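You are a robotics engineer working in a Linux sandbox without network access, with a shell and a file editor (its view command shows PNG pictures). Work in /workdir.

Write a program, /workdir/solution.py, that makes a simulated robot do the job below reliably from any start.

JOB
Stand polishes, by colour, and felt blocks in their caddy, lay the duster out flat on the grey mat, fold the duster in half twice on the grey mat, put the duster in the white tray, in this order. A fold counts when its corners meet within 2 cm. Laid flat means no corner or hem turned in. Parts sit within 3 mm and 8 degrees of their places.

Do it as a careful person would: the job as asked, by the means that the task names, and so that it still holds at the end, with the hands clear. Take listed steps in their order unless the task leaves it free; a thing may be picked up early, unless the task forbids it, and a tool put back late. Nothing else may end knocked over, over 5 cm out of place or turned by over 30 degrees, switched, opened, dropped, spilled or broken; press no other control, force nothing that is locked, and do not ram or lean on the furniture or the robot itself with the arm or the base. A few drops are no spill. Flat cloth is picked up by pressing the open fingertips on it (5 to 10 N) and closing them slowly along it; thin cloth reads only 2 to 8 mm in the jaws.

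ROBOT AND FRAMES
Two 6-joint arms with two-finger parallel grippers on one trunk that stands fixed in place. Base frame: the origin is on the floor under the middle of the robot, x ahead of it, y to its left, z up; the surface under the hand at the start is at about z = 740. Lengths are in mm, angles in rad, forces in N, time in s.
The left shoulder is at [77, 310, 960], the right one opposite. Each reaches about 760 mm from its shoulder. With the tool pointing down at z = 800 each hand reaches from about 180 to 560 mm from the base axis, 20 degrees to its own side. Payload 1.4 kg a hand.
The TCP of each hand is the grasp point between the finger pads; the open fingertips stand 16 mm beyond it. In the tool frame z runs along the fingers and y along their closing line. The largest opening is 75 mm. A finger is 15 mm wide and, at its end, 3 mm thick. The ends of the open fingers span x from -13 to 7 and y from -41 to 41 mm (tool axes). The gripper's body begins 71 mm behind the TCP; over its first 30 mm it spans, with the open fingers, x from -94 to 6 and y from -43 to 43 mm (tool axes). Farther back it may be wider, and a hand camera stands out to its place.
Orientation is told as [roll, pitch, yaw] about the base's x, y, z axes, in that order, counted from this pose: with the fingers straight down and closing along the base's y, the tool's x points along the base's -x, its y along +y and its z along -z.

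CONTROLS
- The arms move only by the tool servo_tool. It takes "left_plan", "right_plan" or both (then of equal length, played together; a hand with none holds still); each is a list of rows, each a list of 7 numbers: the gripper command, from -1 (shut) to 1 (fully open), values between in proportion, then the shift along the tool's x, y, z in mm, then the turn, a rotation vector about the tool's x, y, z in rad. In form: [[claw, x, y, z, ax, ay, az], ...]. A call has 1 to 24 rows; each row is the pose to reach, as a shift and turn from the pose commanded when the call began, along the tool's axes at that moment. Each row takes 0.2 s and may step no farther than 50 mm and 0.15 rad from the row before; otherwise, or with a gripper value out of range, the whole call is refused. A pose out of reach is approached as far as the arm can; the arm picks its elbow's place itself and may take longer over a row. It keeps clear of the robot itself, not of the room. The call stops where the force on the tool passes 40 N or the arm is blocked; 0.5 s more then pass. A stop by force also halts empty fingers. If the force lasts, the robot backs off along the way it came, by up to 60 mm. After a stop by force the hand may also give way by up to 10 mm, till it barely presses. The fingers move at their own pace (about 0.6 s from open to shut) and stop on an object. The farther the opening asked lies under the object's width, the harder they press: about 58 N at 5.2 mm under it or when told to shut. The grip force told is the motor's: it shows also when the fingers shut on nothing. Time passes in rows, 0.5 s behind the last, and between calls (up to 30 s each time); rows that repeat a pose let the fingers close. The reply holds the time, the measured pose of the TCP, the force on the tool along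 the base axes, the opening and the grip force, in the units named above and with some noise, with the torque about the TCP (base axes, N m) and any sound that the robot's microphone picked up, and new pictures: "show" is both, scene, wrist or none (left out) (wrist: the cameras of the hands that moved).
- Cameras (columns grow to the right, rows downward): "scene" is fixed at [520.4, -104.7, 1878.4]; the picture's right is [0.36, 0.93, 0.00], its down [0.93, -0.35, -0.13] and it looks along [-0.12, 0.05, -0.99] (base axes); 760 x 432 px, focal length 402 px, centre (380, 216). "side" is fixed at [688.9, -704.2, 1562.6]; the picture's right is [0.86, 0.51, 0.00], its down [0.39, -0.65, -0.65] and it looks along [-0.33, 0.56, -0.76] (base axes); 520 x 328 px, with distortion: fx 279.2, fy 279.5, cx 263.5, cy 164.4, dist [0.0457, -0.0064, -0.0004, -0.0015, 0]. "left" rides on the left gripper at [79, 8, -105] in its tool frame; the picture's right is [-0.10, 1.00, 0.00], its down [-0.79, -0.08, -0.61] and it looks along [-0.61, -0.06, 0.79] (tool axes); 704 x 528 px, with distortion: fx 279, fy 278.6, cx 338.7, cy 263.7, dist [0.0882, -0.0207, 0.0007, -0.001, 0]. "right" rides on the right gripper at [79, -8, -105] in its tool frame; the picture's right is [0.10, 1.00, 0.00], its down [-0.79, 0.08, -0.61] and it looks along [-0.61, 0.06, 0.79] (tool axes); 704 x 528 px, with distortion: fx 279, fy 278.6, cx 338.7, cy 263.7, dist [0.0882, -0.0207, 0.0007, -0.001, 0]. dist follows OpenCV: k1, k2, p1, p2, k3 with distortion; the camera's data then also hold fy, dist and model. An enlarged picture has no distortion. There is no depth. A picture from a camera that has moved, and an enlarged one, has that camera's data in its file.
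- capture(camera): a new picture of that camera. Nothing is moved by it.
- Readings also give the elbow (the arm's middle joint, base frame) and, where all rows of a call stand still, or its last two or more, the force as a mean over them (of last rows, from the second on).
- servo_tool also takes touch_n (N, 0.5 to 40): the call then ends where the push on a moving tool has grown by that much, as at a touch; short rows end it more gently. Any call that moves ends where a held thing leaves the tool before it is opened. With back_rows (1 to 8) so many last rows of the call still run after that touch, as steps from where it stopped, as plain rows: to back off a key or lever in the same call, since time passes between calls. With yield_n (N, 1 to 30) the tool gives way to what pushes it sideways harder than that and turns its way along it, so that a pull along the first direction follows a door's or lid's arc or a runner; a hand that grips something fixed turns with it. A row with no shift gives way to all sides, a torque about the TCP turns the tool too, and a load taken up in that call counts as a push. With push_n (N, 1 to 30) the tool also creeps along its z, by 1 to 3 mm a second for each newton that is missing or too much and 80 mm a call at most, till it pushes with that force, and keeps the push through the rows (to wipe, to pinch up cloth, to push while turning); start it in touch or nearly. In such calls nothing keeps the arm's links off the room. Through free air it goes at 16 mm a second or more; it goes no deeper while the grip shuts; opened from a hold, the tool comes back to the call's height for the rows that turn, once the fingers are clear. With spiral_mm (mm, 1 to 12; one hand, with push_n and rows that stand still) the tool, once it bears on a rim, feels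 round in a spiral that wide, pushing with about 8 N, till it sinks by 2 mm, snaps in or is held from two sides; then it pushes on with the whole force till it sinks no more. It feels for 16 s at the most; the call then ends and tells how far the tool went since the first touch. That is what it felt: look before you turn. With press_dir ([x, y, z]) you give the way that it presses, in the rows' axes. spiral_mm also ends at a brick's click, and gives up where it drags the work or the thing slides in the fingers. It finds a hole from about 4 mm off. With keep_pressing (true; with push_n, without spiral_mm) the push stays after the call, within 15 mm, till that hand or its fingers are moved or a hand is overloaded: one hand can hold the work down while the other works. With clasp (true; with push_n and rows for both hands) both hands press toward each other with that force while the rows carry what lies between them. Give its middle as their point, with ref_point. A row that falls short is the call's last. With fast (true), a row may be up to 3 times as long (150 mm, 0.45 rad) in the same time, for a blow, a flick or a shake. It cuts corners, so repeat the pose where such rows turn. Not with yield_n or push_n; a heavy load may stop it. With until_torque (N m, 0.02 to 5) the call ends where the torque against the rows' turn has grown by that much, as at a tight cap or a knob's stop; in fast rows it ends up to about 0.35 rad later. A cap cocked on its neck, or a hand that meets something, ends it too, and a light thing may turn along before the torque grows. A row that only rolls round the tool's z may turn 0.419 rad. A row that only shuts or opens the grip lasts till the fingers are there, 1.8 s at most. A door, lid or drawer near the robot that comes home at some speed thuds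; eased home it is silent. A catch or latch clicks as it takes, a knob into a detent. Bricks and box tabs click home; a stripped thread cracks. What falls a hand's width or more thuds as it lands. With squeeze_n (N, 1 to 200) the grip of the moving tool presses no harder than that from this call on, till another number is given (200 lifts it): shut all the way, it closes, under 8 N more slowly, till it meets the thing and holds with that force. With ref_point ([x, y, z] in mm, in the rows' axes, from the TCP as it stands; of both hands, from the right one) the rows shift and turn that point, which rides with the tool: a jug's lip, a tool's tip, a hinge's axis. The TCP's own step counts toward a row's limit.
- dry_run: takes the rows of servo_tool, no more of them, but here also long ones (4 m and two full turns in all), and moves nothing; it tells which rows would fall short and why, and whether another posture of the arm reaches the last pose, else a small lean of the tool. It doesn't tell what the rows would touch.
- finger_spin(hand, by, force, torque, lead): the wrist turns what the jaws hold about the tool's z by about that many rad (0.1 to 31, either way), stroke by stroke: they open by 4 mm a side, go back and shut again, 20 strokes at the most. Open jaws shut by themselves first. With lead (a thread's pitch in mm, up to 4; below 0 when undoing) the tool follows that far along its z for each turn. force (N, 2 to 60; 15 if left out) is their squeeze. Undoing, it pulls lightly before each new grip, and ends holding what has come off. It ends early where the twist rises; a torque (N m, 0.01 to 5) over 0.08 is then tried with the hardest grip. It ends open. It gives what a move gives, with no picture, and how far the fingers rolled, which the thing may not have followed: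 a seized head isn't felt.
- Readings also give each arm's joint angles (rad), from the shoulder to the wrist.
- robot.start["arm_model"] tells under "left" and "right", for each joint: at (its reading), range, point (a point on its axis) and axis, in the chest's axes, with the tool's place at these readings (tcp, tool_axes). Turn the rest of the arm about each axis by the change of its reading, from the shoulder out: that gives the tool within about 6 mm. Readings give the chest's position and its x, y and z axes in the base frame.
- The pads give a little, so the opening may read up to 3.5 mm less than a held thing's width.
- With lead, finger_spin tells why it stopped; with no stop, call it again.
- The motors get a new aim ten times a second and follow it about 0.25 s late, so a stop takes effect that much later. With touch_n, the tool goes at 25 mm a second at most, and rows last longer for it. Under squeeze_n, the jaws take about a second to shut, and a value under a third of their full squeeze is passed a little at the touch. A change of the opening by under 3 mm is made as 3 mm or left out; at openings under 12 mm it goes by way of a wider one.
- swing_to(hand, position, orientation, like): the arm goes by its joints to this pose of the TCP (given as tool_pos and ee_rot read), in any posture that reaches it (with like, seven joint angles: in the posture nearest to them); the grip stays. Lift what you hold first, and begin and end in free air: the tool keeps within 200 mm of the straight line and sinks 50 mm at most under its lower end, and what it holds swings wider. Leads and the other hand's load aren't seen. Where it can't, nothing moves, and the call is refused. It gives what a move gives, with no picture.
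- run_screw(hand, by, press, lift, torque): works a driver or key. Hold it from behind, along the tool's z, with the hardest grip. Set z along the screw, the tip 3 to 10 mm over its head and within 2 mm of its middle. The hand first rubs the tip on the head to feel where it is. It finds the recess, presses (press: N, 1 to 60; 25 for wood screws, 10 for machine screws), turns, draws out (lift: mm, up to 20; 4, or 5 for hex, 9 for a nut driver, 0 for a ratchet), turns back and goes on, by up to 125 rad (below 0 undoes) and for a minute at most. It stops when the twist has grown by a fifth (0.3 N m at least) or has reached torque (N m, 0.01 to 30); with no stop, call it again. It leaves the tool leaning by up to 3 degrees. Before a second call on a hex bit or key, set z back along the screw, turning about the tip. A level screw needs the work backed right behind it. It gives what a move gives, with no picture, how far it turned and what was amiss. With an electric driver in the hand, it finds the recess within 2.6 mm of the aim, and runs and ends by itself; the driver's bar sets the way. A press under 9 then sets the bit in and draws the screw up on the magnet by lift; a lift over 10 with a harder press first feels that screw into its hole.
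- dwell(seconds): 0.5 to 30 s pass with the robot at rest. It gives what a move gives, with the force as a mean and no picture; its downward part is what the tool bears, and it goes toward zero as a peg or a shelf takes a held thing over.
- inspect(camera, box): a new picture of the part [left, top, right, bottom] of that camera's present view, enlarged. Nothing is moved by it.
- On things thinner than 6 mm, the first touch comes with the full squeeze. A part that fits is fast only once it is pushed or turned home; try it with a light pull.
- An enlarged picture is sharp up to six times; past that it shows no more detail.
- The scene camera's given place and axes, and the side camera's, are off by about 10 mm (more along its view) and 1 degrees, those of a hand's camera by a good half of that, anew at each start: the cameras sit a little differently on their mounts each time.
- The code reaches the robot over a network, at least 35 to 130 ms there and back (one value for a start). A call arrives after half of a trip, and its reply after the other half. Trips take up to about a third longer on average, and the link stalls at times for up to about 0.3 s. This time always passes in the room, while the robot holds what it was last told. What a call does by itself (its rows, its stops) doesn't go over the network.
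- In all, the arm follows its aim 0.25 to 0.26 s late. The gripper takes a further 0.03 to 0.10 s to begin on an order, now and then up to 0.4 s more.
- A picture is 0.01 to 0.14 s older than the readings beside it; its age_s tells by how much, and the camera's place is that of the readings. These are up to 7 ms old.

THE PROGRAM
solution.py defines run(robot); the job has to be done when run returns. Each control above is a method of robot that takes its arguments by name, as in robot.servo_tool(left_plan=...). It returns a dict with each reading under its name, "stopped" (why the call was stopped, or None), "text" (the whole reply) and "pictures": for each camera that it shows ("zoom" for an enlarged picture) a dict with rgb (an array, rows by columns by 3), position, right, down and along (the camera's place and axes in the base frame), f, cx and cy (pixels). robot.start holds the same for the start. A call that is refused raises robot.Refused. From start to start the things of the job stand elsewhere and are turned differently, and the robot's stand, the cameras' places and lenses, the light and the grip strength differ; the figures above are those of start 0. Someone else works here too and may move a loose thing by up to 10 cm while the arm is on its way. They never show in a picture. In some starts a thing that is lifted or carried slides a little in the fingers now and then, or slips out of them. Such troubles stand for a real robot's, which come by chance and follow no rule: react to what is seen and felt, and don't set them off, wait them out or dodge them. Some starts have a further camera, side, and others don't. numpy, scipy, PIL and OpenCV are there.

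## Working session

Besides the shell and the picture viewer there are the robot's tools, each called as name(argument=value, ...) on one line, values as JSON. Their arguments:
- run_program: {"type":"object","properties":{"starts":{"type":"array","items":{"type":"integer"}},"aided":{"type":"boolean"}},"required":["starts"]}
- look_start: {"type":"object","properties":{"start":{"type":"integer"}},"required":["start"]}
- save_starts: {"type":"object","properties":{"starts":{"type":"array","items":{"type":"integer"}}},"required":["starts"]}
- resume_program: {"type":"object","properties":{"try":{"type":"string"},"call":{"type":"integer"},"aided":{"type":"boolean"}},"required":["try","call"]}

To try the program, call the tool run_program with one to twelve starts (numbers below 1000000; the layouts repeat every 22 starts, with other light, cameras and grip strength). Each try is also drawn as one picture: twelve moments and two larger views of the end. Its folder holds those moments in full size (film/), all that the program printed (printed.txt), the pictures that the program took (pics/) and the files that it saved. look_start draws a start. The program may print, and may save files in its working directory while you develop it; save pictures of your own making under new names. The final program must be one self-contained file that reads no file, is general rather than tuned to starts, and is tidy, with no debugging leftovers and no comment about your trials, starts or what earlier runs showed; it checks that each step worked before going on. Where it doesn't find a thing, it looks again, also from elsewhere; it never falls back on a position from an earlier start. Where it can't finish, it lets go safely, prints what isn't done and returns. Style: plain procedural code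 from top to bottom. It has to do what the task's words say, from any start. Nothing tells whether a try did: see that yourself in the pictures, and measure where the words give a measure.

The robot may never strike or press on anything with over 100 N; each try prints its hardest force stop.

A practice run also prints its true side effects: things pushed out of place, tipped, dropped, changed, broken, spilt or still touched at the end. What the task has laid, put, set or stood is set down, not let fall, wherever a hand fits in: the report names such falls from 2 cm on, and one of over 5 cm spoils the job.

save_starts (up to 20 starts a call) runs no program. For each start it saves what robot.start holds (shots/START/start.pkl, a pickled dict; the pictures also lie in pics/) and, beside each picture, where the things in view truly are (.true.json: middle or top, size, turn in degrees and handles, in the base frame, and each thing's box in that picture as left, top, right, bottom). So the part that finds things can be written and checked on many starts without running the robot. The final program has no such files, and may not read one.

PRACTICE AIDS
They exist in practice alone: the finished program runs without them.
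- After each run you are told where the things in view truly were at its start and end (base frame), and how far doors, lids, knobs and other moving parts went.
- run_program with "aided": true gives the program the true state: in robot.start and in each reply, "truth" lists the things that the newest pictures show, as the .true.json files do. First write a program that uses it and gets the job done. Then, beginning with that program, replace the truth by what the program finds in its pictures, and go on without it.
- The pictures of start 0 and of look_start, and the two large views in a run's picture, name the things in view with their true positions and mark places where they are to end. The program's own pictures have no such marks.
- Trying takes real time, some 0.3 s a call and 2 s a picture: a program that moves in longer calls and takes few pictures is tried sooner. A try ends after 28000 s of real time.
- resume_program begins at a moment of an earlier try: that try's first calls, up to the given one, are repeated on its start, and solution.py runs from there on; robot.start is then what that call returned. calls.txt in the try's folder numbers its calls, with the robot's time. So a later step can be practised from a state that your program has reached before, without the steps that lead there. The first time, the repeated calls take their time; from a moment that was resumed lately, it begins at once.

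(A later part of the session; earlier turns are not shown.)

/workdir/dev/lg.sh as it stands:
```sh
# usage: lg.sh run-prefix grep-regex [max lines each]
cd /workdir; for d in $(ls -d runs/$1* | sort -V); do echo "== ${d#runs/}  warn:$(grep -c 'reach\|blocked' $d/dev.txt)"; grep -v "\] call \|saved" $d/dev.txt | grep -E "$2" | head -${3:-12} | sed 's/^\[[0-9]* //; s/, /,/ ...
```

run_program(starts=[0,20,7,4,9,10,12,17], aided=true)

```text
start 0: the program ran to its end; ended at 446 s after 213 calls; force stops 0; side effects: none; picture: runs/071_start0/film.png
truly, at the start (base frame, mm): polish caddy middle [556.0, 348.0, 757.0], turned 83.0 degrees; coarse polish middle [439.0, 284.0, 786.0], turned -103.0 degrees; medium polish middle [328.0, 224.0, 786.0], turned -22.0 degrees; fine polish middle [454.0, 396.0, 786.0], turned 95.0 degrees; felt block middle [388.0, 392.0, 772.0], turned 153.0 degrees; felt block middle [422.0, 205.0, 772.0], turned 134.0 degrees; duster middle [405.0, -380.0, 750.0], its own corners [[315.0, -250.0, 741.0], [282.0, -456.0, 741.0], [477.0, -502.0, 741.0], [502.0, -267.0, 741.0]], 52% lying open; grey mat top [475.0, -30.0, 742.0], turned -90.0 degrees; white tray top [663.0, -394.0, 744.0], turned -77.0 degrees
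truly, at the end (base frame, mm): polish caddy middle [556.0, 348.0, 757.0], turned 83.0 degrees; coarse polish middle [439.0, 284.0, 786.0], turned -103.0 degrees; medium polish middle [328.0, 224.0, 786.0], turned -22.0 degrees; fine polish middle [454.0, 396.0, 786.0], turned 95.0 degrees; felt block middle [388.0, 392.0, 772.0], turned 153.0 degrees; felt block middle [422.0, 205.0, 772.0], turned 134.0 degrees; duster middle [681.0, -413.0, 760.0], its own corners [[625.0, -484.0, 745.0], [624.0, -485.0, 747.0], [753.0, -427.0, 745.0], [735.0, -402.0, 745.0]], 27% lying open; grey mat top [475.0, -30.0, 742.0], turned -90.0 degrees; white tray top [663.0, -393.0, 744.0], turned -77.0 degrees

start 20: the program ran to its end; ended at 408 s after 215 calls; force stops 0; side effects: none; picture: runs/071_start20/film.png
truly, at the start (base frame, mm): polish caddy middle [510.0, 441.0, 757.0], turned 81.0 degrees; coarse polish middle [333.0, 326.0, 786.0], turned -57.0 degrees; medium polish middle [416.0, 314.0, 786.0], turned -75.0 degrees; fine polish middle [377.0, 472.0, 786.0], turned -98.0 degrees; felt block middle [301.0, 494.0, 772.0], turned 177.0 degrees; felt block middle [365.0, 392.0, 772.0], turned -94.0 degrees; duster middle [405.0, -280.0, 750.0], its own corners [[315.0, -150.0, 741.0], [282.0, -356.0, 741.0], [477.0, -402.0, 741.0], [502.0, -167.0, 741.0]], 52% lying open; grey mat top [475.0, 70.0, 742.0], turned -90.0 degrees; white tray top [665.0, -265.0, 744.0], turned -79.0 degrees
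truly, at the end (base frame, mm): polish caddy middle [510.0, 441.0, 757.0], turned 81.0 degrees; coarse polish middle [333.0, 326.0, 786.0], turned -57.0 degrees; medium polish middle [416.0, 314.0, 786.0], turned -75.0 degrees; fine polish middle [377.0, 472.0, 786.0], turned -98.0 degrees; felt block middle [301.0, 494.0, 772.0], turned 177.0 degrees; felt block middle [365.0, 392.0, 772.0], turned -94.0 degrees; duster middle [675.0, -252.0, 749.0], its own corners [[592.0, -327.0, 745.0], [649.0, -331.0, 750.0], [651.0, -346.0, 747.0], [626.0, -348.0, 746.0]], 29% lying open; grey mat top [475.0, 70.0, 742.0], turned -90.0 degrees; white tray top [665.0, -265.0, 744.0], turned -79.0 degrees

start 7: the program ran to its end; ended at 363 s after 187 calls; force stops 0; side effects: none; picture: runs/071_start7/film.png
truly, at the start (base frame, mm): polish caddy middle [581.0, 479.0, 757.0], turned -109.0 degrees; coarse polish middle [408.0, 454.0, 786.0], turned 50.0 degrees; medium polish middle [449.0, 345.0, 786.0], turned 28.0 degrees; fine polish middle [425.0, 568.0, 786.0], turned 168.0 degrees; felt block middle [321.0, 576.0, 772.0], turned 9.0 degrees; felt block middle [315.0, 399.0, 772.0], turned 22.0 degrees; duster middle [399.0, -238.0, 742.0], its own corners [[263.0, -64.0, 743.0], [237.0, -363.0, 718.0], [529.0, -403.0, 741.0], [562.0, -117.0, 741.0]], 100% lying open; grey mat top [475.0, 120.0, 742.0], turned -90.0 degrees; white tray top [671.0, -224.0, 744.0], turned -64.0 degrees
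truly, at the end (base frame, mm): polish caddy middle [581.0, 479.0, 757.0], turned -109.0 degrees; coarse polish middle [408.0, 454.0, 786.0], turned 50.0 degrees; medium polish middle [449.0, 345.0, 786.0], turned 28.0 degrees; fine polish middle [425.0, 568.0, 786.0], turned 168.0 degrees; felt block middle [321.0, 576.0, 772.0], turned 9.0 degrees; felt block middle [315.0, 399.0, 772.0], turned 22.0 degrees; duster middle [692.0, -239.0, 756.0], its own corners [[619.0, -311.0, 745.0], [635.0, -308.0, 746.0], [685.0, -242.0, 745.0], [744.0, -178.0, 745.0]], 28% lying open; grey mat top [475.0, 120.0, 742.0], turned -90.0 degrees; white tray top [671.0, -224.0, 744.0], turned -64.0 degrees

start 4: the program ran to its end; ended at 373 s after 194 calls; force stops 0; side effects: none; picture: runs/071_start4/film.png
truly, at the start (base frame, mm): polish caddy middle [496.0, 389.0, 757.0], turned -81.0 degrees; coarse polish middle [300.0, 326.0, 786.0], turned 17.0 degrees; medium polish middle [386.0, 318.0, 786.0], turned -26.0 degrees; fine polish middle [346.0, 387.0, 786.0], turned 40.0 degrees; felt block middle [290.0, 466.0, 772.0], turned -96.0 degrees; felt block middle [268.0, 257.0, 772.0], turned 26.0 degrees; duster middle [347.0, -395.0, 741.0], its own corners [[200.0, -229.0, 741.0], [187.0, -530.0, 726.0], [485.0, -554.0, 741.0], [503.0, -253.0, 742.0]], 100% lying open; grey mat top [425.0, 20.0, 742.0], turned -90.0 degrees; white tray top [621.0, -333.0, 744.0], turned -93.0 degrees
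truly, at the end (base frame, mm): polish caddy middle [496.0, 389.0, 757.0], turned -81.0 degrees; coarse polish middle [300.0, 326.0, 786.0], turned 17.0 degrees; medium polish middle [386.0, 318.0, 786.0], turned -26.0 degrees; fine polish middle [346.0, 387.0, 786.0], turned 40.0 degrees; felt block middle [290.0, 466.0, 772.0], turned -96.0 degrees; felt block middle [268.0, 257.0, 772.0], turned 26.0 degrees; duster middle [632.0, -346.0, 762.0], its own corners [[542.0, -415.0, 745.0], [612.0, -416.0, 789.0], [688.0, -294.0, 745.0], [629.0, -261.0, 746.0]], 23% lying open; grey mat top [425.0, 20.0, 742.0], turned -90.0 degrees; white tray top [621.0, -333.0, 744.0], turned -93.0 degrees

start 9: the program ran to its end; ended at 411 s after 202 calls; force stops 0; side effects: none; picture: runs/071_start9/film.png
truly, at the start (base frame, mm): polish caddy middle [543.0, 451.0, 757.0], turned -108.0 degrees; coarse polish middle [373.0, 373.0, 786.0], turned -140.0 degrees; medium polish middle [405.0, 307.0, 786.0], turned -84.0 degrees; fine polish middle [308.0, 565.0, 786.0], turned -32.0 degrees; felt block middle [340.0, 494.0, 772.0], turned 58.0 degrees; felt block middle [278.0, 361.0, 772.0], turned 131.0 degrees; duster middle [349.0, -351.0, 741.0], its own corners [[188.0, -199.0, 735.0], [197.0, -501.0, 741.0], [501.0, -496.0, 741.0], [491.0, -195.0, 742.0]], 100% lying open; grey mat top [425.0, 70.0, 742.0], turned -90.0 degrees; white tray top [657.0, -248.0, 744.0], turned -89.0 degrees
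truly, at the end (base frame, mm): polish caddy middle [543.0, 451.0, 757.0], turned -108.0 degrees; coarse polish middle [373.0, 373.0, 786.0], turned -140.0 degrees; medium polish middle [405.0, 307.0, 786.0], turned -84.0 degrees; fine polish middle [308.0, 565.0, 786.0], turned -32.0 degrees; felt block middle [340.0, 494.0, 772.0], turned 58.0 degrees; felt block middle [278.0, 361.0, 772.0], turned 131.0 degrees; duster middle [665.0, -259.0, 761.0], its own corners [[558.0, -301.0, 745.0], [637.0, -311.0, 779.0], [672.0, -235.0, 745.0], [582.0, -227.0, 748.0]], 26% lying open; grey mat top [425.0, 70.0, 742.0], turned -90.0 degrees; white tray top [657.0, -248.0, 744.0], turned -89.0 degrees

start 10: the program ran to its end; ended at 340 s after 175 calls; force stops 0; side effects: none; picture: runs/071_start10/film.png
truly, at the start (base frame, mm): polish caddy middle [523.0, 510.0, 757.0], turned 108.0 degrees; coarse polish middle [406.0, 521.0, 786.0], turned -124.0 degrees; medium polish middle [302.0, 413.0, 786.0], turned 31.0 degrees; fine polish middle [270.0, 577.0, 786.0], turned -176.0 degrees; felt block middle [363.0, 642.0, 772.0], turned 42.0 degrees; felt block middle [380.0, 422.0, 772.0], turned -103.0 degrees; duster middle [345.0, -246.0, 741.0], its own corners [[189.0, -90.0, 735.0], [191.0, -389.0, 735.0], [493.0, -395.0, 741.0], [492.0, -95.0, 742.0]], 100% lying open; grey mat top [425.0, 170.0, 742.0], turned -90.0 degrees; white tray top [604.0, -192.0, 744.0], turned -94.0 degrees; tray middle [604.0, -192.0, 752.0], turned -94.0 degrees
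truly, at the end (base frame, mm): polish caddy middle [523.0, 510.0, 757.0], turned 108.0 degrees; coarse polish middle [406.0, 521.0, 786.0], turned -124.0 degrees; medium polish middle [302.0, 413.0, 786.0], turned 31.0 degrees; fine polish middle [270.0, 577.0, 786.0], turned -176.0 degrees; felt block middle [363.0, 642.0, 772.0], turned 42.0 degrees; felt block middle [380.0, 422.0, 772.0], turned -103.0 degrees; duster middle [603.0, -192.0, 749.0], its own corners [[534.0, -243.0, 745.0], [528.0, -257.0, 751.0], [530.0, -258.0, 750.0], [526.0, -256.0, 750.0]], 27% lying open; grey mat top [425.0, 170.0, 742.0], turned -90.0 degrees; white tray top [604.0, -192.0, 744.0], turned -94.0 degrees

start 12: the program ran to its end; ended at 405 s after 218 calls; force stops 0; side effects: none; picture: runs/071_start12/film.png
truly, at the start (base frame, mm): polish caddy middle [548.0, 407.0, 757.0], turned -71.0 degrees; coarse polish middle [391.0, 434.0, 786.0], turned -1.0 degrees; medium polish middle [425.0, 336.0, 786.0], turned -2.0 degrees; fine polish middle [349.0, 525.0, 786.0], turned 107.0 degrees; felt block middle [331.0, 448.0, 772.0], turned -45.0 degrees; felt block middle [317.0, 318.0, 772.0], turned -69.0 degrees; duster middle [405.0, -294.0, 741.0], its own corners [[261.0, -125.0, 741.0], [238.0, -426.0, 735.0], [540.0, -456.0, 741.0], [563.0, -155.0, 742.0]], 100% lying open; grey mat top [475.0, 70.0, 742.0], turned -90.0 degrees; white tray top [688.0, -273.0, 744.0], turned -81.0 degrees
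truly, at the end (base frame, mm): polish caddy middle [548.0, 407.0, 757.0], turned -71.0 degrees; coarse polish middle [391.0, 434.0, 786.0], turned -1.0 degrees; medium polish middle [425.0, 336.0, 786.0], turned -2.0 degrees; fine polish middle [349.0, 525.0, 786.0], turned 107.0 degrees; felt block middle [331.0, 448.0, 772.0], turned -45.0 degrees; felt block middle [317.0, 318.0, 772.0], turned -69.0 degrees; duster middle [400.0, -22.0, 750.0], its own corners [[464.0, -109.0, 745.0], [471.0, -80.0, 748.0], [479.0, -84.0, 746.0], [475.0, -93.0, 746.0]], 28% lying open; grey mat top [475.0, 70.0, 742.0], turned -90.0 degrees; white tray top [688.0, -273.0, 744.0], turned -81.0 degrees

start 17: the program ran to its end; ended at 344 s after 184 calls; force stops 0; side effects: none; picture: runs/071_start17/film.png
truly, at the start (base frame, mm): polish caddy middle [547.0, 505.0, 757.0], turned -78.0 degrees; coarse polish middle [371.0, 515.0, 786.0], turned 88.0 degrees; medium polish middle [374.0, 378.0, 786.0], turned -178.0 degrees; fine polish middle [378.0, 587.0, 786.0], turned -29.0 degrees; felt block middle [310.0, 519.0, 772.0], turned -108.0 degrees; felt block middle [445.0, 428.0, 772.0], turned -136.0 degrees; duster middle [393.0, -177.0, 740.0], its own corners [[241.0, -16.0, 735.0], [237.0, -318.0, 727.0], [537.0, -331.0, 741.0], [543.0, -30.0, 742.0]], 100% lying open; grey mat top [475.0, 170.0, 742.0], turned -90.0 degrees; white tray top [660.0, -178.0, 744.0], turned -83.0 degrees
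truly, at the end (base frame, mm): polish caddy middle [547.0, 505.0, 757.0], turned -78.0 degrees; coarse polish middle [371.0, 515.0, 786.0], turned 88.0 degrees; medium polish middle [374.0, 378.0, 786.0], turned -178.0 degrees; fine polish middle [378.0, 587.0, 786.0], turned -29.0 degrees; felt block middle [310.0, 519.0, 772.0], turned -108.0 degrees; felt block middle [445.0, 428.0, 772.0], turned -136.0 degrees; duster middle [650.0, -165.0, 749.0], its own corners [[563.0, -214.0, 745.0], [580.0, -238.0, 749.0], [578.0, -236.0, 749.0], [580.0, -235.0, 747.0]], 28% lying open; grey mat top [475.0, 170.0, 742.0], turned -90.0 degrees; white tray top [660.0, -178.0, 744.0], turned -83.0 degrees
```

```bash
cd /workdir/dev; sh lg.sh 071 . 24
```

```text
== 071_start0  warn:0
100] L [] A 0.474 [199,233,187,207] [27,4,0,9] [-80,-340] 0.52
132] W [('l',2.0,[-2,4],0.68),('r',2.0,[0,0],0.4)]
148] L ['lift'] A 0.818 [260,289,222,293] [1,1,7,2] [-80,-140] 0.87
174] W [('l',1.8,[0,1],0.4)]
189] L ['drag'] A 0.830 [275,241,262,295] [6,2,6,3] [-82,9] 0.88
215] L ['pull'] A 0.960 [301,296,290,292] [1,2,3,2] [-13,6] 1.0
240] L ['pull'] A 0.963 [300,297,290,296] [0,2,3,2] [-12,6] 1.0
265] L ['pull'] A 0.964 [300,294,291,298] [0,3,2,3] [-12,5] 1.0
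287] W [('r',1.5,[0,-1],0.35),('l',2.0,[-1,1],0.35)]
310] F1 1 [[-2,6],[-3,5]]
371] W [('l',2.8,[0,2],0.7),('r',2.2,[0,-1],0.3)]
393] F2 B-T [[5,2],[4,2]] rel [[8,7],[-14,-11],[13,10],[-7,-7]] max 34.4
393] tray err [0,-1] 0
413] W [('r',2.0,[-1,-1],0.7)]
417] hang [[-39,-40,20],[-3,-30,18],[27,14,-20],[15,56,-19]] 1 2.0
445] TR max 141.4 [[-35,60],[20,-65],[-6,72],[21,-67]] z [1,3,1,1] box [[-74,-106],[102,66]] moved [0,1]
== 071_start4  warn:0
95] L [] A 0.979 [276,299,303,299] [1,1,0,1] [-76,-413] 1.0
122] W [('l',2.3,[-1,4],0.72)]
143] L ['lift'] A 0.833 [221,300,260,280] [3,1,1,8] [-84,38] 0.9
170] L ['pull'] A 0.976 [301,298,295,300] [1,3,1,1] [8,9] 1.0
194] W [('r',2.3,[-1,-1],0.35),('l',2.6,[-1,1],0.35)]
218] F1 1 [[-5,5],[-1,3]]
276] W [('l',2.3,[-3,1],0.7),('r',2.9,[0,0],0.3)]
297] F2 B-T [[4,4],[2,1]] rel [[1,-3],[-11,-16],[8,9],[2,10]] max 32.0
297] tray err [0,-2] 0
313] W [('r',0.0,[-3,-2],0.7)]
323] TR max 30.5 [[2,4],[16,-8],[-10,6],[-8,-2]] z [-1,4,2,1] box [[-357,220],[-195,380]] moved [0,0]
323] tray err [0,-2] 0
342] W [('r',1.2,[-2,-2],0.7)]
346] hang [[-72,-21,4],[16,14,27],[30,5,-15],[28,1,-16]] 1 1.2
373] TR max 189.6 [[-86,7],[72,-72],[-56,67],[70,-2]] z [1,45,1,2] box [[-74,-113],[98,68]] moved [0,0]
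== 071_start7  warn:0
93] L [] A 0.971 [292,286,303,292] [4,1,1,0] [-78,-357] 1.0
117] W [('l',2.2,[-3,4],0.4),('r',2.0,[-2,-2],0.52)]
132] L ['lift'] A 0.920 [299,254,283,298] [1,5,3,5] [-65,-160] 0.96
148] W [('l',2.2,[-1,1],0.4)]
163] L ['drag'] A 0.859 [273,294,250,300] [0,1,1,2] [-62,13] 0.9
187] L ['pull'] A 0.979 [302,297,293,297] [0,1,2,2] [-12,10] 1.0
208] W [('r',2.2,[0,-1],0.35),('l',2.0,[-1,0],0.35)]
231] F1 1 [[-7,5],[-1,3]]
289] W [('l',2.2,[-1,2],0.7),('r',4.5,[0,0],0.3)]
314] F2 B-T [[5,8],[2,2]] rel [[11,3],[-52,-11],[22,-1],[19,10]] max 74.3
314] tray err [1,-1] 0
334] W [('r',1.7,[-1,-2],0.7)]
338] hang [[1,-46,25],[4,-24,24],[8,-8,-28],[-14,78,-21]] 1 1.7
363] TR max 182.5 [[-41,102],[23,-69],[-10,21],[28,-53]] z [1,2,1,1] box [[-83,-110],[107,80]] moved [0,0]
== 071_start9  warn:0
96] L [] A 0.989 [301,299,300,300] [0,1,1,0] [-81,-419] 1.0
126] W [('l',1.9,[1,4],0.4),('r',1.9,[-2,-1],0.4)]
142] L ['lift'] A 0.939 [302,294,279,299] [0,1,5,0] [-75,-156] 0.99
160] W [('l',2.1,[0,2],0.4)]
174] L ['drag'] A 0.902 [296,297,244,296] [5,1,4,0] [-64,22] 0.95
199] L ['pull'] A 0.976 [302,299,292,297] [1,1,2,2] [9,8] 1.0
222] L ['pull'] A 0.975 [299,299,295,299] [1,1,2,1] [8,7] 1.0
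257] W [('r',1.7,[-1,-2],0.35),('l',2.1,[0,2],0.35)]
278] F1 1 [[-5,2],[0,3]]
341] W [('l',1.9,[0,3],0.7),('r',5.9,[0,0],0.3)]
363] F2 B-T [[2,4],[3,0]] rel [[2,-8],[-12,-22],[7,7],[3,22]] max 46.8
363] tray err [1,-1] 0
382] W [('r',2.1,[-4,-4],0.7)]
386] hang [[-56,-19,22],[18,23,26],[22,-8,-24],[16,4,-24]] 1 2.1
411] TR max 131.7 [[-42,-30],[32,-55],[-32,60],[43,24]] z [1,35,1,4] box [[-96,-89],[106,77]] moved [0,0]
== 071_start10  warn:0
97] L [] A 0.975 [299,297,300,298] [0,1,1,1] [-83,-413] 1.0
121] W [('l',2.0,[-3,4],0.4)]
139] L ['lift'] A 0.889 [244,300,262,307] [1,1,0,0] [-72,13] 0.95
165] L ['pull'] A 0.984 [302,298,299,298] [1,2,1,1] [8,10] 1.0
190] W [('r',1.7,[-2,-1],0.35),('l',2.2,[-2,0],0.35)]
213] F1 1 [[-4,5],[-1,4]]
268] W [('l',3.1,[-3,1],0.7),('r',3.4,[-1,0],0.3)]
289] F2 B-T [[3,5],[3,1]] rel [[2,3],[-8,-9],[5,6],[0,1]] max 19.8
289] tray err [7,0] 0
311] W [('r',2.0,[-7,-5],0.7)]
315] hang [[-31,-9,4],[17,3,4],[18,8,-2],[-4,-3,-6]] 23 2.0
340] TR max 15.5 [[3,-3],[-11,4],[4,1],[4,-1]] z [1,7,6,6] box [[-77,-76],[80,77]] moved [0,0]
== 071_start12  warn:1
94] L [] A 0.990 [301,299,303,298] [0,1,1,1] [-74,-361] 1.0
112] W [('l',1.9,[-3,4],0.4),('r',0.0,[-4,-1],0.44)]
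130] L ['lift'] A 0.970 [296,299,292,291] [3,2,1,2] [-76,-356] 1.0
149] W [('l',1.5,[-4,4],0.4),('r',1.9,[-3,-2],0.4)]
165] L ['lift'] A 0.921 [286,284,292,298] [0,2,0,5] [-57,-154] 0.96
191] W [('l',2.2,[-1,2],0.4)]
206] L ['drag'] A 0.789 [211,293,275,298] [0,2,1,4] [-56,-3] 0.82
230] L ['pull'] A 0.976 [302,298,295,299] [0,1,3,4] [-13,0] 1.0
251] W [('r',1.5,[-1,-2],0.35),('l',1.9,[-2,1],0.35)]
273] F1 1 [[-6,3],[-1,2]]
331] W [('l',1.9,[-2,2],0.7),('r',5.2,[-1,0],0.3)]
356] F2 B-T [[3,6],[2,2]] rel [[1,-3],[-11,-18],[6,6],[4,14]] max 35.8
356] tray err [1,-1] 0
372] W [('r',0.0,[-6,-3],0.7)]
383] TR max 28.7 [[2,2],[16,-10],[-7,8],[-11,0]] z [1,4,2,2] box [[-336,199],[-172,375]] moved [0,0]
383] tray err [1,-1] 0
395] W [('r',0.0,[-7,-2],0.7)]
405] TR max 29.8 [[2,2],[16,-11],[-6,8],[-12,1]] z [1,4,2,2] box [[-330,197],[-167,374]] moved [0,0]
== 071_start17  warn:0
93] L [] A 0.981 [293,299,300,292] [4,0,0,1] [-84,-342] 1.0
112] W [('l',2.0,[-4,7],0.4),('r',2.0,[-4,-3],0.6)]
127] L ['lift'] A 0.935 [288,294,287,299] [0,3,5,1] [-78,-162] 0.98
144] W [('l',2.1,[-2,2],0.4)]
158] L ['drag'] A 0.914 [259,299,270,301] [2,1,3,1] [-66,8] 0.97
182] L ['pull'] A 0.980 [302,299,294,297] [1,1,2,1] [-13,11] 1.0
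204] W [('r',1.7,[-1,-2],0.35),('l',2.1,[0,1],0.35)]
226] F1 1 [[-1,1],[-1,1]]
280] W [('l',1.3,[-2,4],0.7),('r',2.8,[0,-1],0.3)]
300] F2 B-T [[0,3],[1,3]] rel [[13,15],[-13,-8],[-2,-5],[3,-2]] max 34.8
300] tray err [0,4] 0
315] W [('r',2.4,[-3,-4],0.7)]
319] hang [[-9,-11,5],[21,2,7],[0,10,-4],[-11,-2,-7]] 59 2.4
344] TR max 29.4 [[5,4],[-18,-10],[6,2],[8,4]] z [1,5,5,3] box [[-100,-81],[74,94]] moved [0,0]
== 071_start20  warn:0
93] L [] A 0.472 [200,233,187,206] [79,4,1,9] [-81,-340] 0.52
111] W [('l',1.9,[-1,3],0.4),('r',1.9,[-3,-1],0.4)]
126] L ['lift'] A 0.789 [296,286,201,287] [4,1,4,0] [-69,-146] 0.84
144] W [('l',1.8,[-3,1],0.4)]
159] L ['drag'] A 0.871 [292,293,256,294] [1,2,6,5] [-74,13] 0.93
184] L ['pull'] A 0.958 [301,296,294,294] [0,2,3,4] [-16,10] 1.0
206] L ['pull'] A 0.963 [301,296,294,300] [1,2,3,3] [-16,6] 1.0
230] L ['pull'] A 0.965 [301,297,297,298] [1,2,2,4] [-15,6] 1.0
254] W [('r',2.2,[-2,-2],0.35),('l',1.9,[-1,1],0.35)]
280] F1 1 [[-5,2],[-3,3]]
338] W [('l',3.7,[-1,2],0.7),('r',4.6,[-3,-2],0.3)]
358] F2 B-T [[3,5],[3,1]] rel [[3,-2],[-13,-16],[7,8],[3,10]] max 31.2
358] tray err [1,-1] 0
378] W [('r',2.4,[-5,-4],0.7)]
382] hang [[-33,-19,10],[21,18,10],[17,9,-10],[-6,-9,-10]] 41 2.2
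408] TR max 62.0 [[9,-5],[-18,-35],[12,20],[-3,20]] z [1,6,3,2] box [[-82,-79],[102,82]] moved [0,0]
```

```bash
cd /workdir/dev && wc -l src/*.py e7.py && cat src/80_folding.py
```

```text
   41 src/00_head.py
   81 src/10_geometry.py
  129 src/20_arm.py
  117 src/30_motion.py
   67 src/33_clearance.py
   22 src/35_touch.py
  146 src/40_camera.py
  153 src/50_calibration.py
  178 src/58_parts_models.py
  170 src/60_parts_survey.py
  153 src/62_parts_planning.py
  192 src/64_parts_handling.py
  126 src/70_duster_vision.py
   98 src/75_duster_handling.py
  133 src/77_laying_out.py
   86 src/80_folding.py
   66 src/85_tray.py
   52 e7.py
 2010 total


# ---------------------------------------------------------------- folding

def fold_once(cloth, inset):
    """Pinch both ends of the middle line, let the halves hang together and lay them down.

    The half whose hem bulges goes beneath, so that it shows along the open side and
    can be pinched there for the second fold. Gives the side that is open (1 near,
    -1 far), or None if a hand got no cloth.
    """
    sides = cloth["sides"]
    way = 1 if bulges(sides[1]).mean() > bulges(sides[3]).mean() else -1
    across = unit(cloth["corners"][2:].mean(0) - cloth["corners"][:2].mean(0))
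    trailing = way * left_of(across)
    shift = STATE["mat"][:2, 3] + [50 if way > 0 else -125, 0] - cloth["middle"]
    descent = [(230, 163), (215, 143), (175, 128), (115, 98), (60, 53), (25, 23), (0, 10)]
    for stretch in (1.0, 0.9, 0.8):
        paths = {}
        for hand, side, offset in (("right", sides[0], TUNE["r1"]), ("left", sides[2], TUNE["l1"])):
            inward = -SIDE[hand] * across
            start = point_of(side, (side[0] + side[-1]) / 2 + offset * trailing) + inset * inward
            down = [at(start + shift + trailing * stretch * left, MAT_Z + high) for left, high in descent]
            up = [at(start, 800), at(start, 860), (at(start, 905) + down[0]) / 2]
            paths[hand] = [nearest_workable(hand, at(start, CLOTH_Z), heading(inward), 0.35, 36),
                           *(nearest_workable(hand, spot, heading(inward), 0.35, 30, trailing, lean)
                             for spot, lean in zip(up + down, [0.1] * 3 + [0.4] * 7))]
        if whole(paths):
            return way if lay_over(cloth, paths, 36, [PINCH_FORCE], 15) else None
    raise Unfinished("the duster lies out of reach")


def lay_over(cloth, paths, opening, forces, speed):
    if not pinch(cloth, {hand: path[0] for hand, path in paths.items()}, opening, forces):
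        return False
    move({hand: path[1:] for hand, path in paths.items()}, speed)
    let_go(*paths)
    return True


def turn_strip(cloth, way):
    """Slide the once-folded duster round by a quarter turn, its open side to the right."""
    middle = STATE["mat"][:2, 3]
    along = unit(cloth["corners"][2:].mean(0) - cloth["corners"][:2].mean(0))
    turn = (way + 1) * np.pi / 2 - heading(along)
    shift = np.array([middle[0] - 15, np.clip(-10, middle[1] - 95, middle[1] + 95)]) - cloth["middle"]
    choices = []
    for hand in HANDS:
        lever = SIDE[hand] * (120 * along - way * 50 * left_of(along))
        spots = [cloth["middle"] + shift * [min(1, 2.5 * part), part ** 3] + rot(UP * turn * part)[:2, :2] @ lever
                 for part in np.linspace(0, 1, 9)]
        paths = [(swing, sliding_path(hand, spots, swing)) for swing in (0, 0.4, -0.4, 0.8, -0.8, 1.2)]
        choices.append([(swing, path) for swing, path in paths if whole({hand: path})])

    def merit(pair):
        apart = min(gap_between_arms({hand: path[k] for hand, (_, path) in zip(HANDS, pair)}, 0) for k in (6, 8))
        return min(apart, 70) - 12 * sum(abs(swing) for swing, _ in pair)

    if not all(choices):
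        raise Unfinished("the folded duster lies out of reach")
    stroke({hand: path for hand, (_, path) in zip(HANDS, max(itertools.product(*choices), key=merit))})


def fold_again(cloth, inset):
    """Pinch the strip at the middle of its open side and of its crease, let it hang and lay it toward the robot."""
    sides = cloth["sides"]
    ahead = unit(sides[0][-1] - sides[0][0])
    hem, crease = (sides[0][0] + sides[0][-1]) / 2, (sides[2][0] + sides[2][-1]) / 2
    shift = np.array([STATE["mat"][0, 3] + TUNE["end"] - cloth["middle"][0], 0])
    descent = [(190, 150), (175, 138), (137, 120), (91, 87), (49, 52), (19, 22), (0, 11)]
    paths = {}
    for hand, side, mark, depth, tilt in (("left", sides[2], 0.7 * hem + 0.3 * crease + TUNE["l2"] * ahead, TUNE["ci"], 0.7),
                                          ("right", sides[0], hem + TUNE["r2"] * ahead, TUNE["oi"], 0.3)):
        inward = -SIDE[hand] * left_of(ahead)
        start = side[np.argsort(np.abs((side - mark) @ ahead))[:7]].mean(0) + (depth + inset) * inward
        down = [at(start + shift + ahead * left, MAT_Z + high) for left, high in descent]
        up = [at(start, 795), at(0.7 * start + 0.3 * down[0][:2], 850)]
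        paths[hand] = [nearest_workable(hand, at(start, CLOTH_Z + (hand == "left")), heading(inward), tilt, TUNE["op"]),
                       *(nearest_workable(hand, spot, heading(inward), tilt, 0, ahead, lean)
                         for spot, lean in zip(up + down, [0, 0.1, 0.2, 0.2, 0.25] + [0.3] * 4))]
    if not whole(paths):
        raise Unfinished("the folded duster lies out of reach")
    return lay_over(cloth, paths, TUNE["op"], [TUNE["fc"], PINCH_FORCE], 12)


TUNE = dict(r1=5, l1=-1, r2=5, l2=12, ci=7, oi=10, op=44, fc=10, end=-125)
```

```bash
cd /workdir/dev && cat e7.py && cat src/75_duster_handling.py
```

```text
import core
from core import *
from devutil import *
import pickle,traceback
I=lambda x:np.round(x).astype(int).tolist()
REC={}
def tb(): STATE['robot'].capture(camera='scene');return corners()
def spread(): e=corners()[:,:2];return max(np.linalg.norm(a-b) for a in e for b in e)
def cal(robot):
    begin(robot)
    for h in HANDS: set_up_arm(h)
    park(*HANDS);calibrate_scene_camera()
    for h in HANDS: calibrate_arm(h)
    save('cal')
def pic(name,d,r=None,c=None):
    v=d['view'];c=(d['outline'].min(0)+d['outline'].max(0))/2 if c is None else c;r=r or np.ptp(d['outline'],axis=0).max()/2+20;s=r/130
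    im,ok=from_above(v,v['rgb'],plan_grid(c-r,c+r-.01,744,s));im=(im*ok[...,None])[...,::-1].copy()
    for p in corners(): cv2.circle(im,tuple(np.round((p[:2]-c+r)[::-1]/s).astype(int).tolist()),2,(255,0,0),-1)
    SN[0]+=1;cv2.imwrite('s%02d_%s.png'%(SN[0],name),im)
def log_cloth(d,steps):
    c=d['corners'];log('L',steps[-1:],'A %.3f'%(d['area']/9e4),I(np.linalg.norm(c-np.roll(c,-1,0),axis=1)),I(bluntness(d)),I(d['middle']-STATE['mat'][:2,3]),STATE['robot'].truth['duster']['lies_open'])
    if steps: pic('L'+steps[-1],d,240,STATE['mat'][:2,3] if steps[-1]!='lift' else d['middle']);save('lay%d'%len(steps))
def log_press(tools): REC['tip']={h:(apply(where(h),[7,0,16])-apply(T,[7,0,16]))[:2] for h,T in tools.items()}
def log_pinch(tools): log('W',[(h[0],width(h),I(REC['tip'][h]),round(float(np.arccos(-T[2,2])),2)) for h,T in tools.items()])
def log_hang(): z=tb();log('hang',I(z-z.mean(0)),I(z[:,2].min()-742),width('right'))
for f in (log,log_cloth,log_press,log_pinch,log_hang): setattr(core,f.__name__,f)
def keep(name,d):
    REC[name]=dict(view=d['view'],outline=d['outline'],c=d['corners'],true=corners(),m=STATE['mat'][:2,3]);pickle.dump(REC,open('rec.pkl','wb'));pic(name,d);save(name)
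def guarded(f):
    def run(robot):
        try: f(robot)
        except Exception: log('EXC',traceback.format_exc()[-250:].replace('\n','|'))
    return run
def true_tray():
    t=STATE['robot'].truth['white tray'];return to_w(t['top'])[:2],wrapped(np.radians(t['yaw'])+yaw_of(STATE['mat']),np.pi/2)
def step1():
    for n in range(3):
        d=lay_out();keep('laid',d);way=fold_once(d,8+3*n)
        if way: break
    d=see_duster();e=corners()[:,:2];log('F1',way,I([e[0]-e[3],e[1]-e[2]]));keep('fold1',d)
    turn_strip(d,way);d=see_duster();keep('turned',d)
def step2():
    for n in range(3):
        d=see_duster();c0=corners()[:,:2];ax=unit(d['sides'][0][-1]-d['sides'][0][0]);A=np.array([ax,left_of(ax)]).T;ix=[3,0,2,1]
        if fold_again(d,2*n): break
    d=see_duster();e=corners()[:,:2];log('F2 B-T',I(np.array([c0[3]-c0[0],c0[2]-c0[1]])@A),'rel',I((e-e.mean(0))[ix]@A),'max %.1f'%spread());keep('fold2',d)
def step3():
    for n in range(2):
        d=see_duster();tray=see_tray();t=true_tray();log('tray err',I(tray['middle']-t[0]),I(np.degrees(tray['yaw']-t[1])))
        carry_to_tray(d,tray);d=see_duster();e=corners();t2=true_tray();R=rot(UP*t2[1])[:2,:2];o=(d['outline']-t2[0])@R
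        log('TR max %.1f'%spread(),I((e-e.mean(0))[[3,0,2,1],:2]@R[:,::-1]*[-1,1]),'z',I(e[:,2]-744),'box',I([o.min(0),o.max(0)]),'moved',I(t2[0]-t[0]));keep('tray',d)
        if in_tray(d['middle'],tray): break


# ---------------------------------------------------------------- handling cloth

TILTS = np.arange(0.4, 0.73, 0.04)
PINCH_FORCE = 7.0
STROKE_FORCE = 5.0


def leaned(tool, about, toward, angle):
    """The tool swung about a place, so that its fingers point more toward a level direction."""
    pivot = pose(place=about)
    return nudged(pivot, np.r_[0, 0, 0, np.cross(-UP, at(toward, 0)) * angle]) @ inverse(pivot) @ tool


def nearest_workable(hand, spot, yaw, tilt, opening=0, toward=(1, 0), lean=None):
    """The workable pose with the fingertips at a spot whose tilt and lean are nearest to the wish; or None."""
    leans = [0.0] if lean is None else np.arange(-0.6, 0.76, 0.1)
    changes = np.arange(-0.2, 0.41, 0.05 if lean is None else 0.1)
    for angle, change in sorted(itertools.product(leans, changes), key=lambda o: abs(o[0] - (lean or 0)) + 2 * abs(o[1])):
        tool = leaned(tip_pose(spot, yaw, tilt + change), spot, toward, angle)
        if workable(hand, [tool], opening):
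            return tool
    return None


def whole(paths):
    """Whether every hand has a pose for every step."""
    return all(path is not None and all(tool is not None for tool in path) for path in paths.values())


def hover(tools, opening):
    """Bring hands over their places from their own sides, the fingers set."""
    set_jaws({hand: opening for hand in tools})
    apart = 25 * (len(tools) - 1)
    for height, aside in ((900, 2 * apart), (815, 0.6 * apart)):
        travel({hand: raised(hand, shifted(tool, [0, SIDE[hand] * aside, 0]), height) for hand, tool in tools.items()})


def press_down(tools, forces):
    """Set fingertips down on cloth from just above, and press."""
    move({hand: [shifted(tool, UP * 12)] for hand, tool in tools.items()}, 20)
    settle({hand: reading_for(hand, shifted(tool, UP * 12)) for hand, tool in tools.items()}, 1.5, 2)
    follow({hand: [reading_for(hand, tool), pressing(hand, tool, force)]
            for (hand, tool), force in zip(tools.items(), itertools.cycle(forces))}, 8)


def has_cloth(hand):
    return width(hand) > 1.0


def pinch(cloth, tools, opening, forces=(PINCH_FORCE,)):
    """Pinch a ridge up between the fingers and lift it a little; if any hand gets none, all withdraw."""
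    hover(tools, opening)
    if has_moved(cloth):
        withdraw(*tools)
        return False
    press_down(tools, forces)
    log_press(tools)
    set_jaws({hand: 0 for hand in tools}, int(opening / 4.5))
    if all(map(has_cloth, tools)):
        move({hand: [shifted(tool, UP * 15)] for hand, tool in tools.items()}, 10)
    log_pinch(tools)
    if all(map(has_cloth, tools)):
        return True
    follow({hand: [pressing(hand, tool, 4)] for hand, tool in tools.items()}, 8)
    let_go(*tools, opening=opening + 4)
    return False


def let_go(*hands, opening=30):
    """Open the fingers where they are, draw them up out of the cloth and take the arms away."""
    set_jaws({hand: opening for hand in hands}, int(opening / 7))
    withdraw(*hands)


def withdraw(*hands):
    tools = {hand: where(hand) for hand in hands}
    apart = 50 * (len(hands) - 1)
    move({hand: [shifted(tool, UP * 35), raised(hand, shifted(tool, [0, SIDE[hand] * apart, 0]), tool[2, 3] + 100)]
          for hand, tool in tools.items()}, 15)
    park(*hands)


def sliding_path(hand, spots, swing, opening=0):
    """Poses that draw the fingertips through some spots, pointing away from the shoulder but for a swing."""
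    return [nearest_workable(hand, at(spot, CLOTH_Z), bearing_to(hand, spot) - SIDE[hand] * swing, 0.5, opening)
            for spot in spots]


def stroke(paths):
    """Slide cloth along under the pressed fingertips."""
    firsts = {hand: path[0] for hand, path in paths.items()}
    hover(firsts, 0)
    press_down(firsts, [STROKE_FORCE])
    follow({hand: [pressing(hand, tool, STROKE_FORCE) for tool in path[1:]] for hand, path in paths.items()}, 10)
    move({hand: [path[-1]] for hand, path in paths.items()}, 8)
    withdraw(*paths)
```

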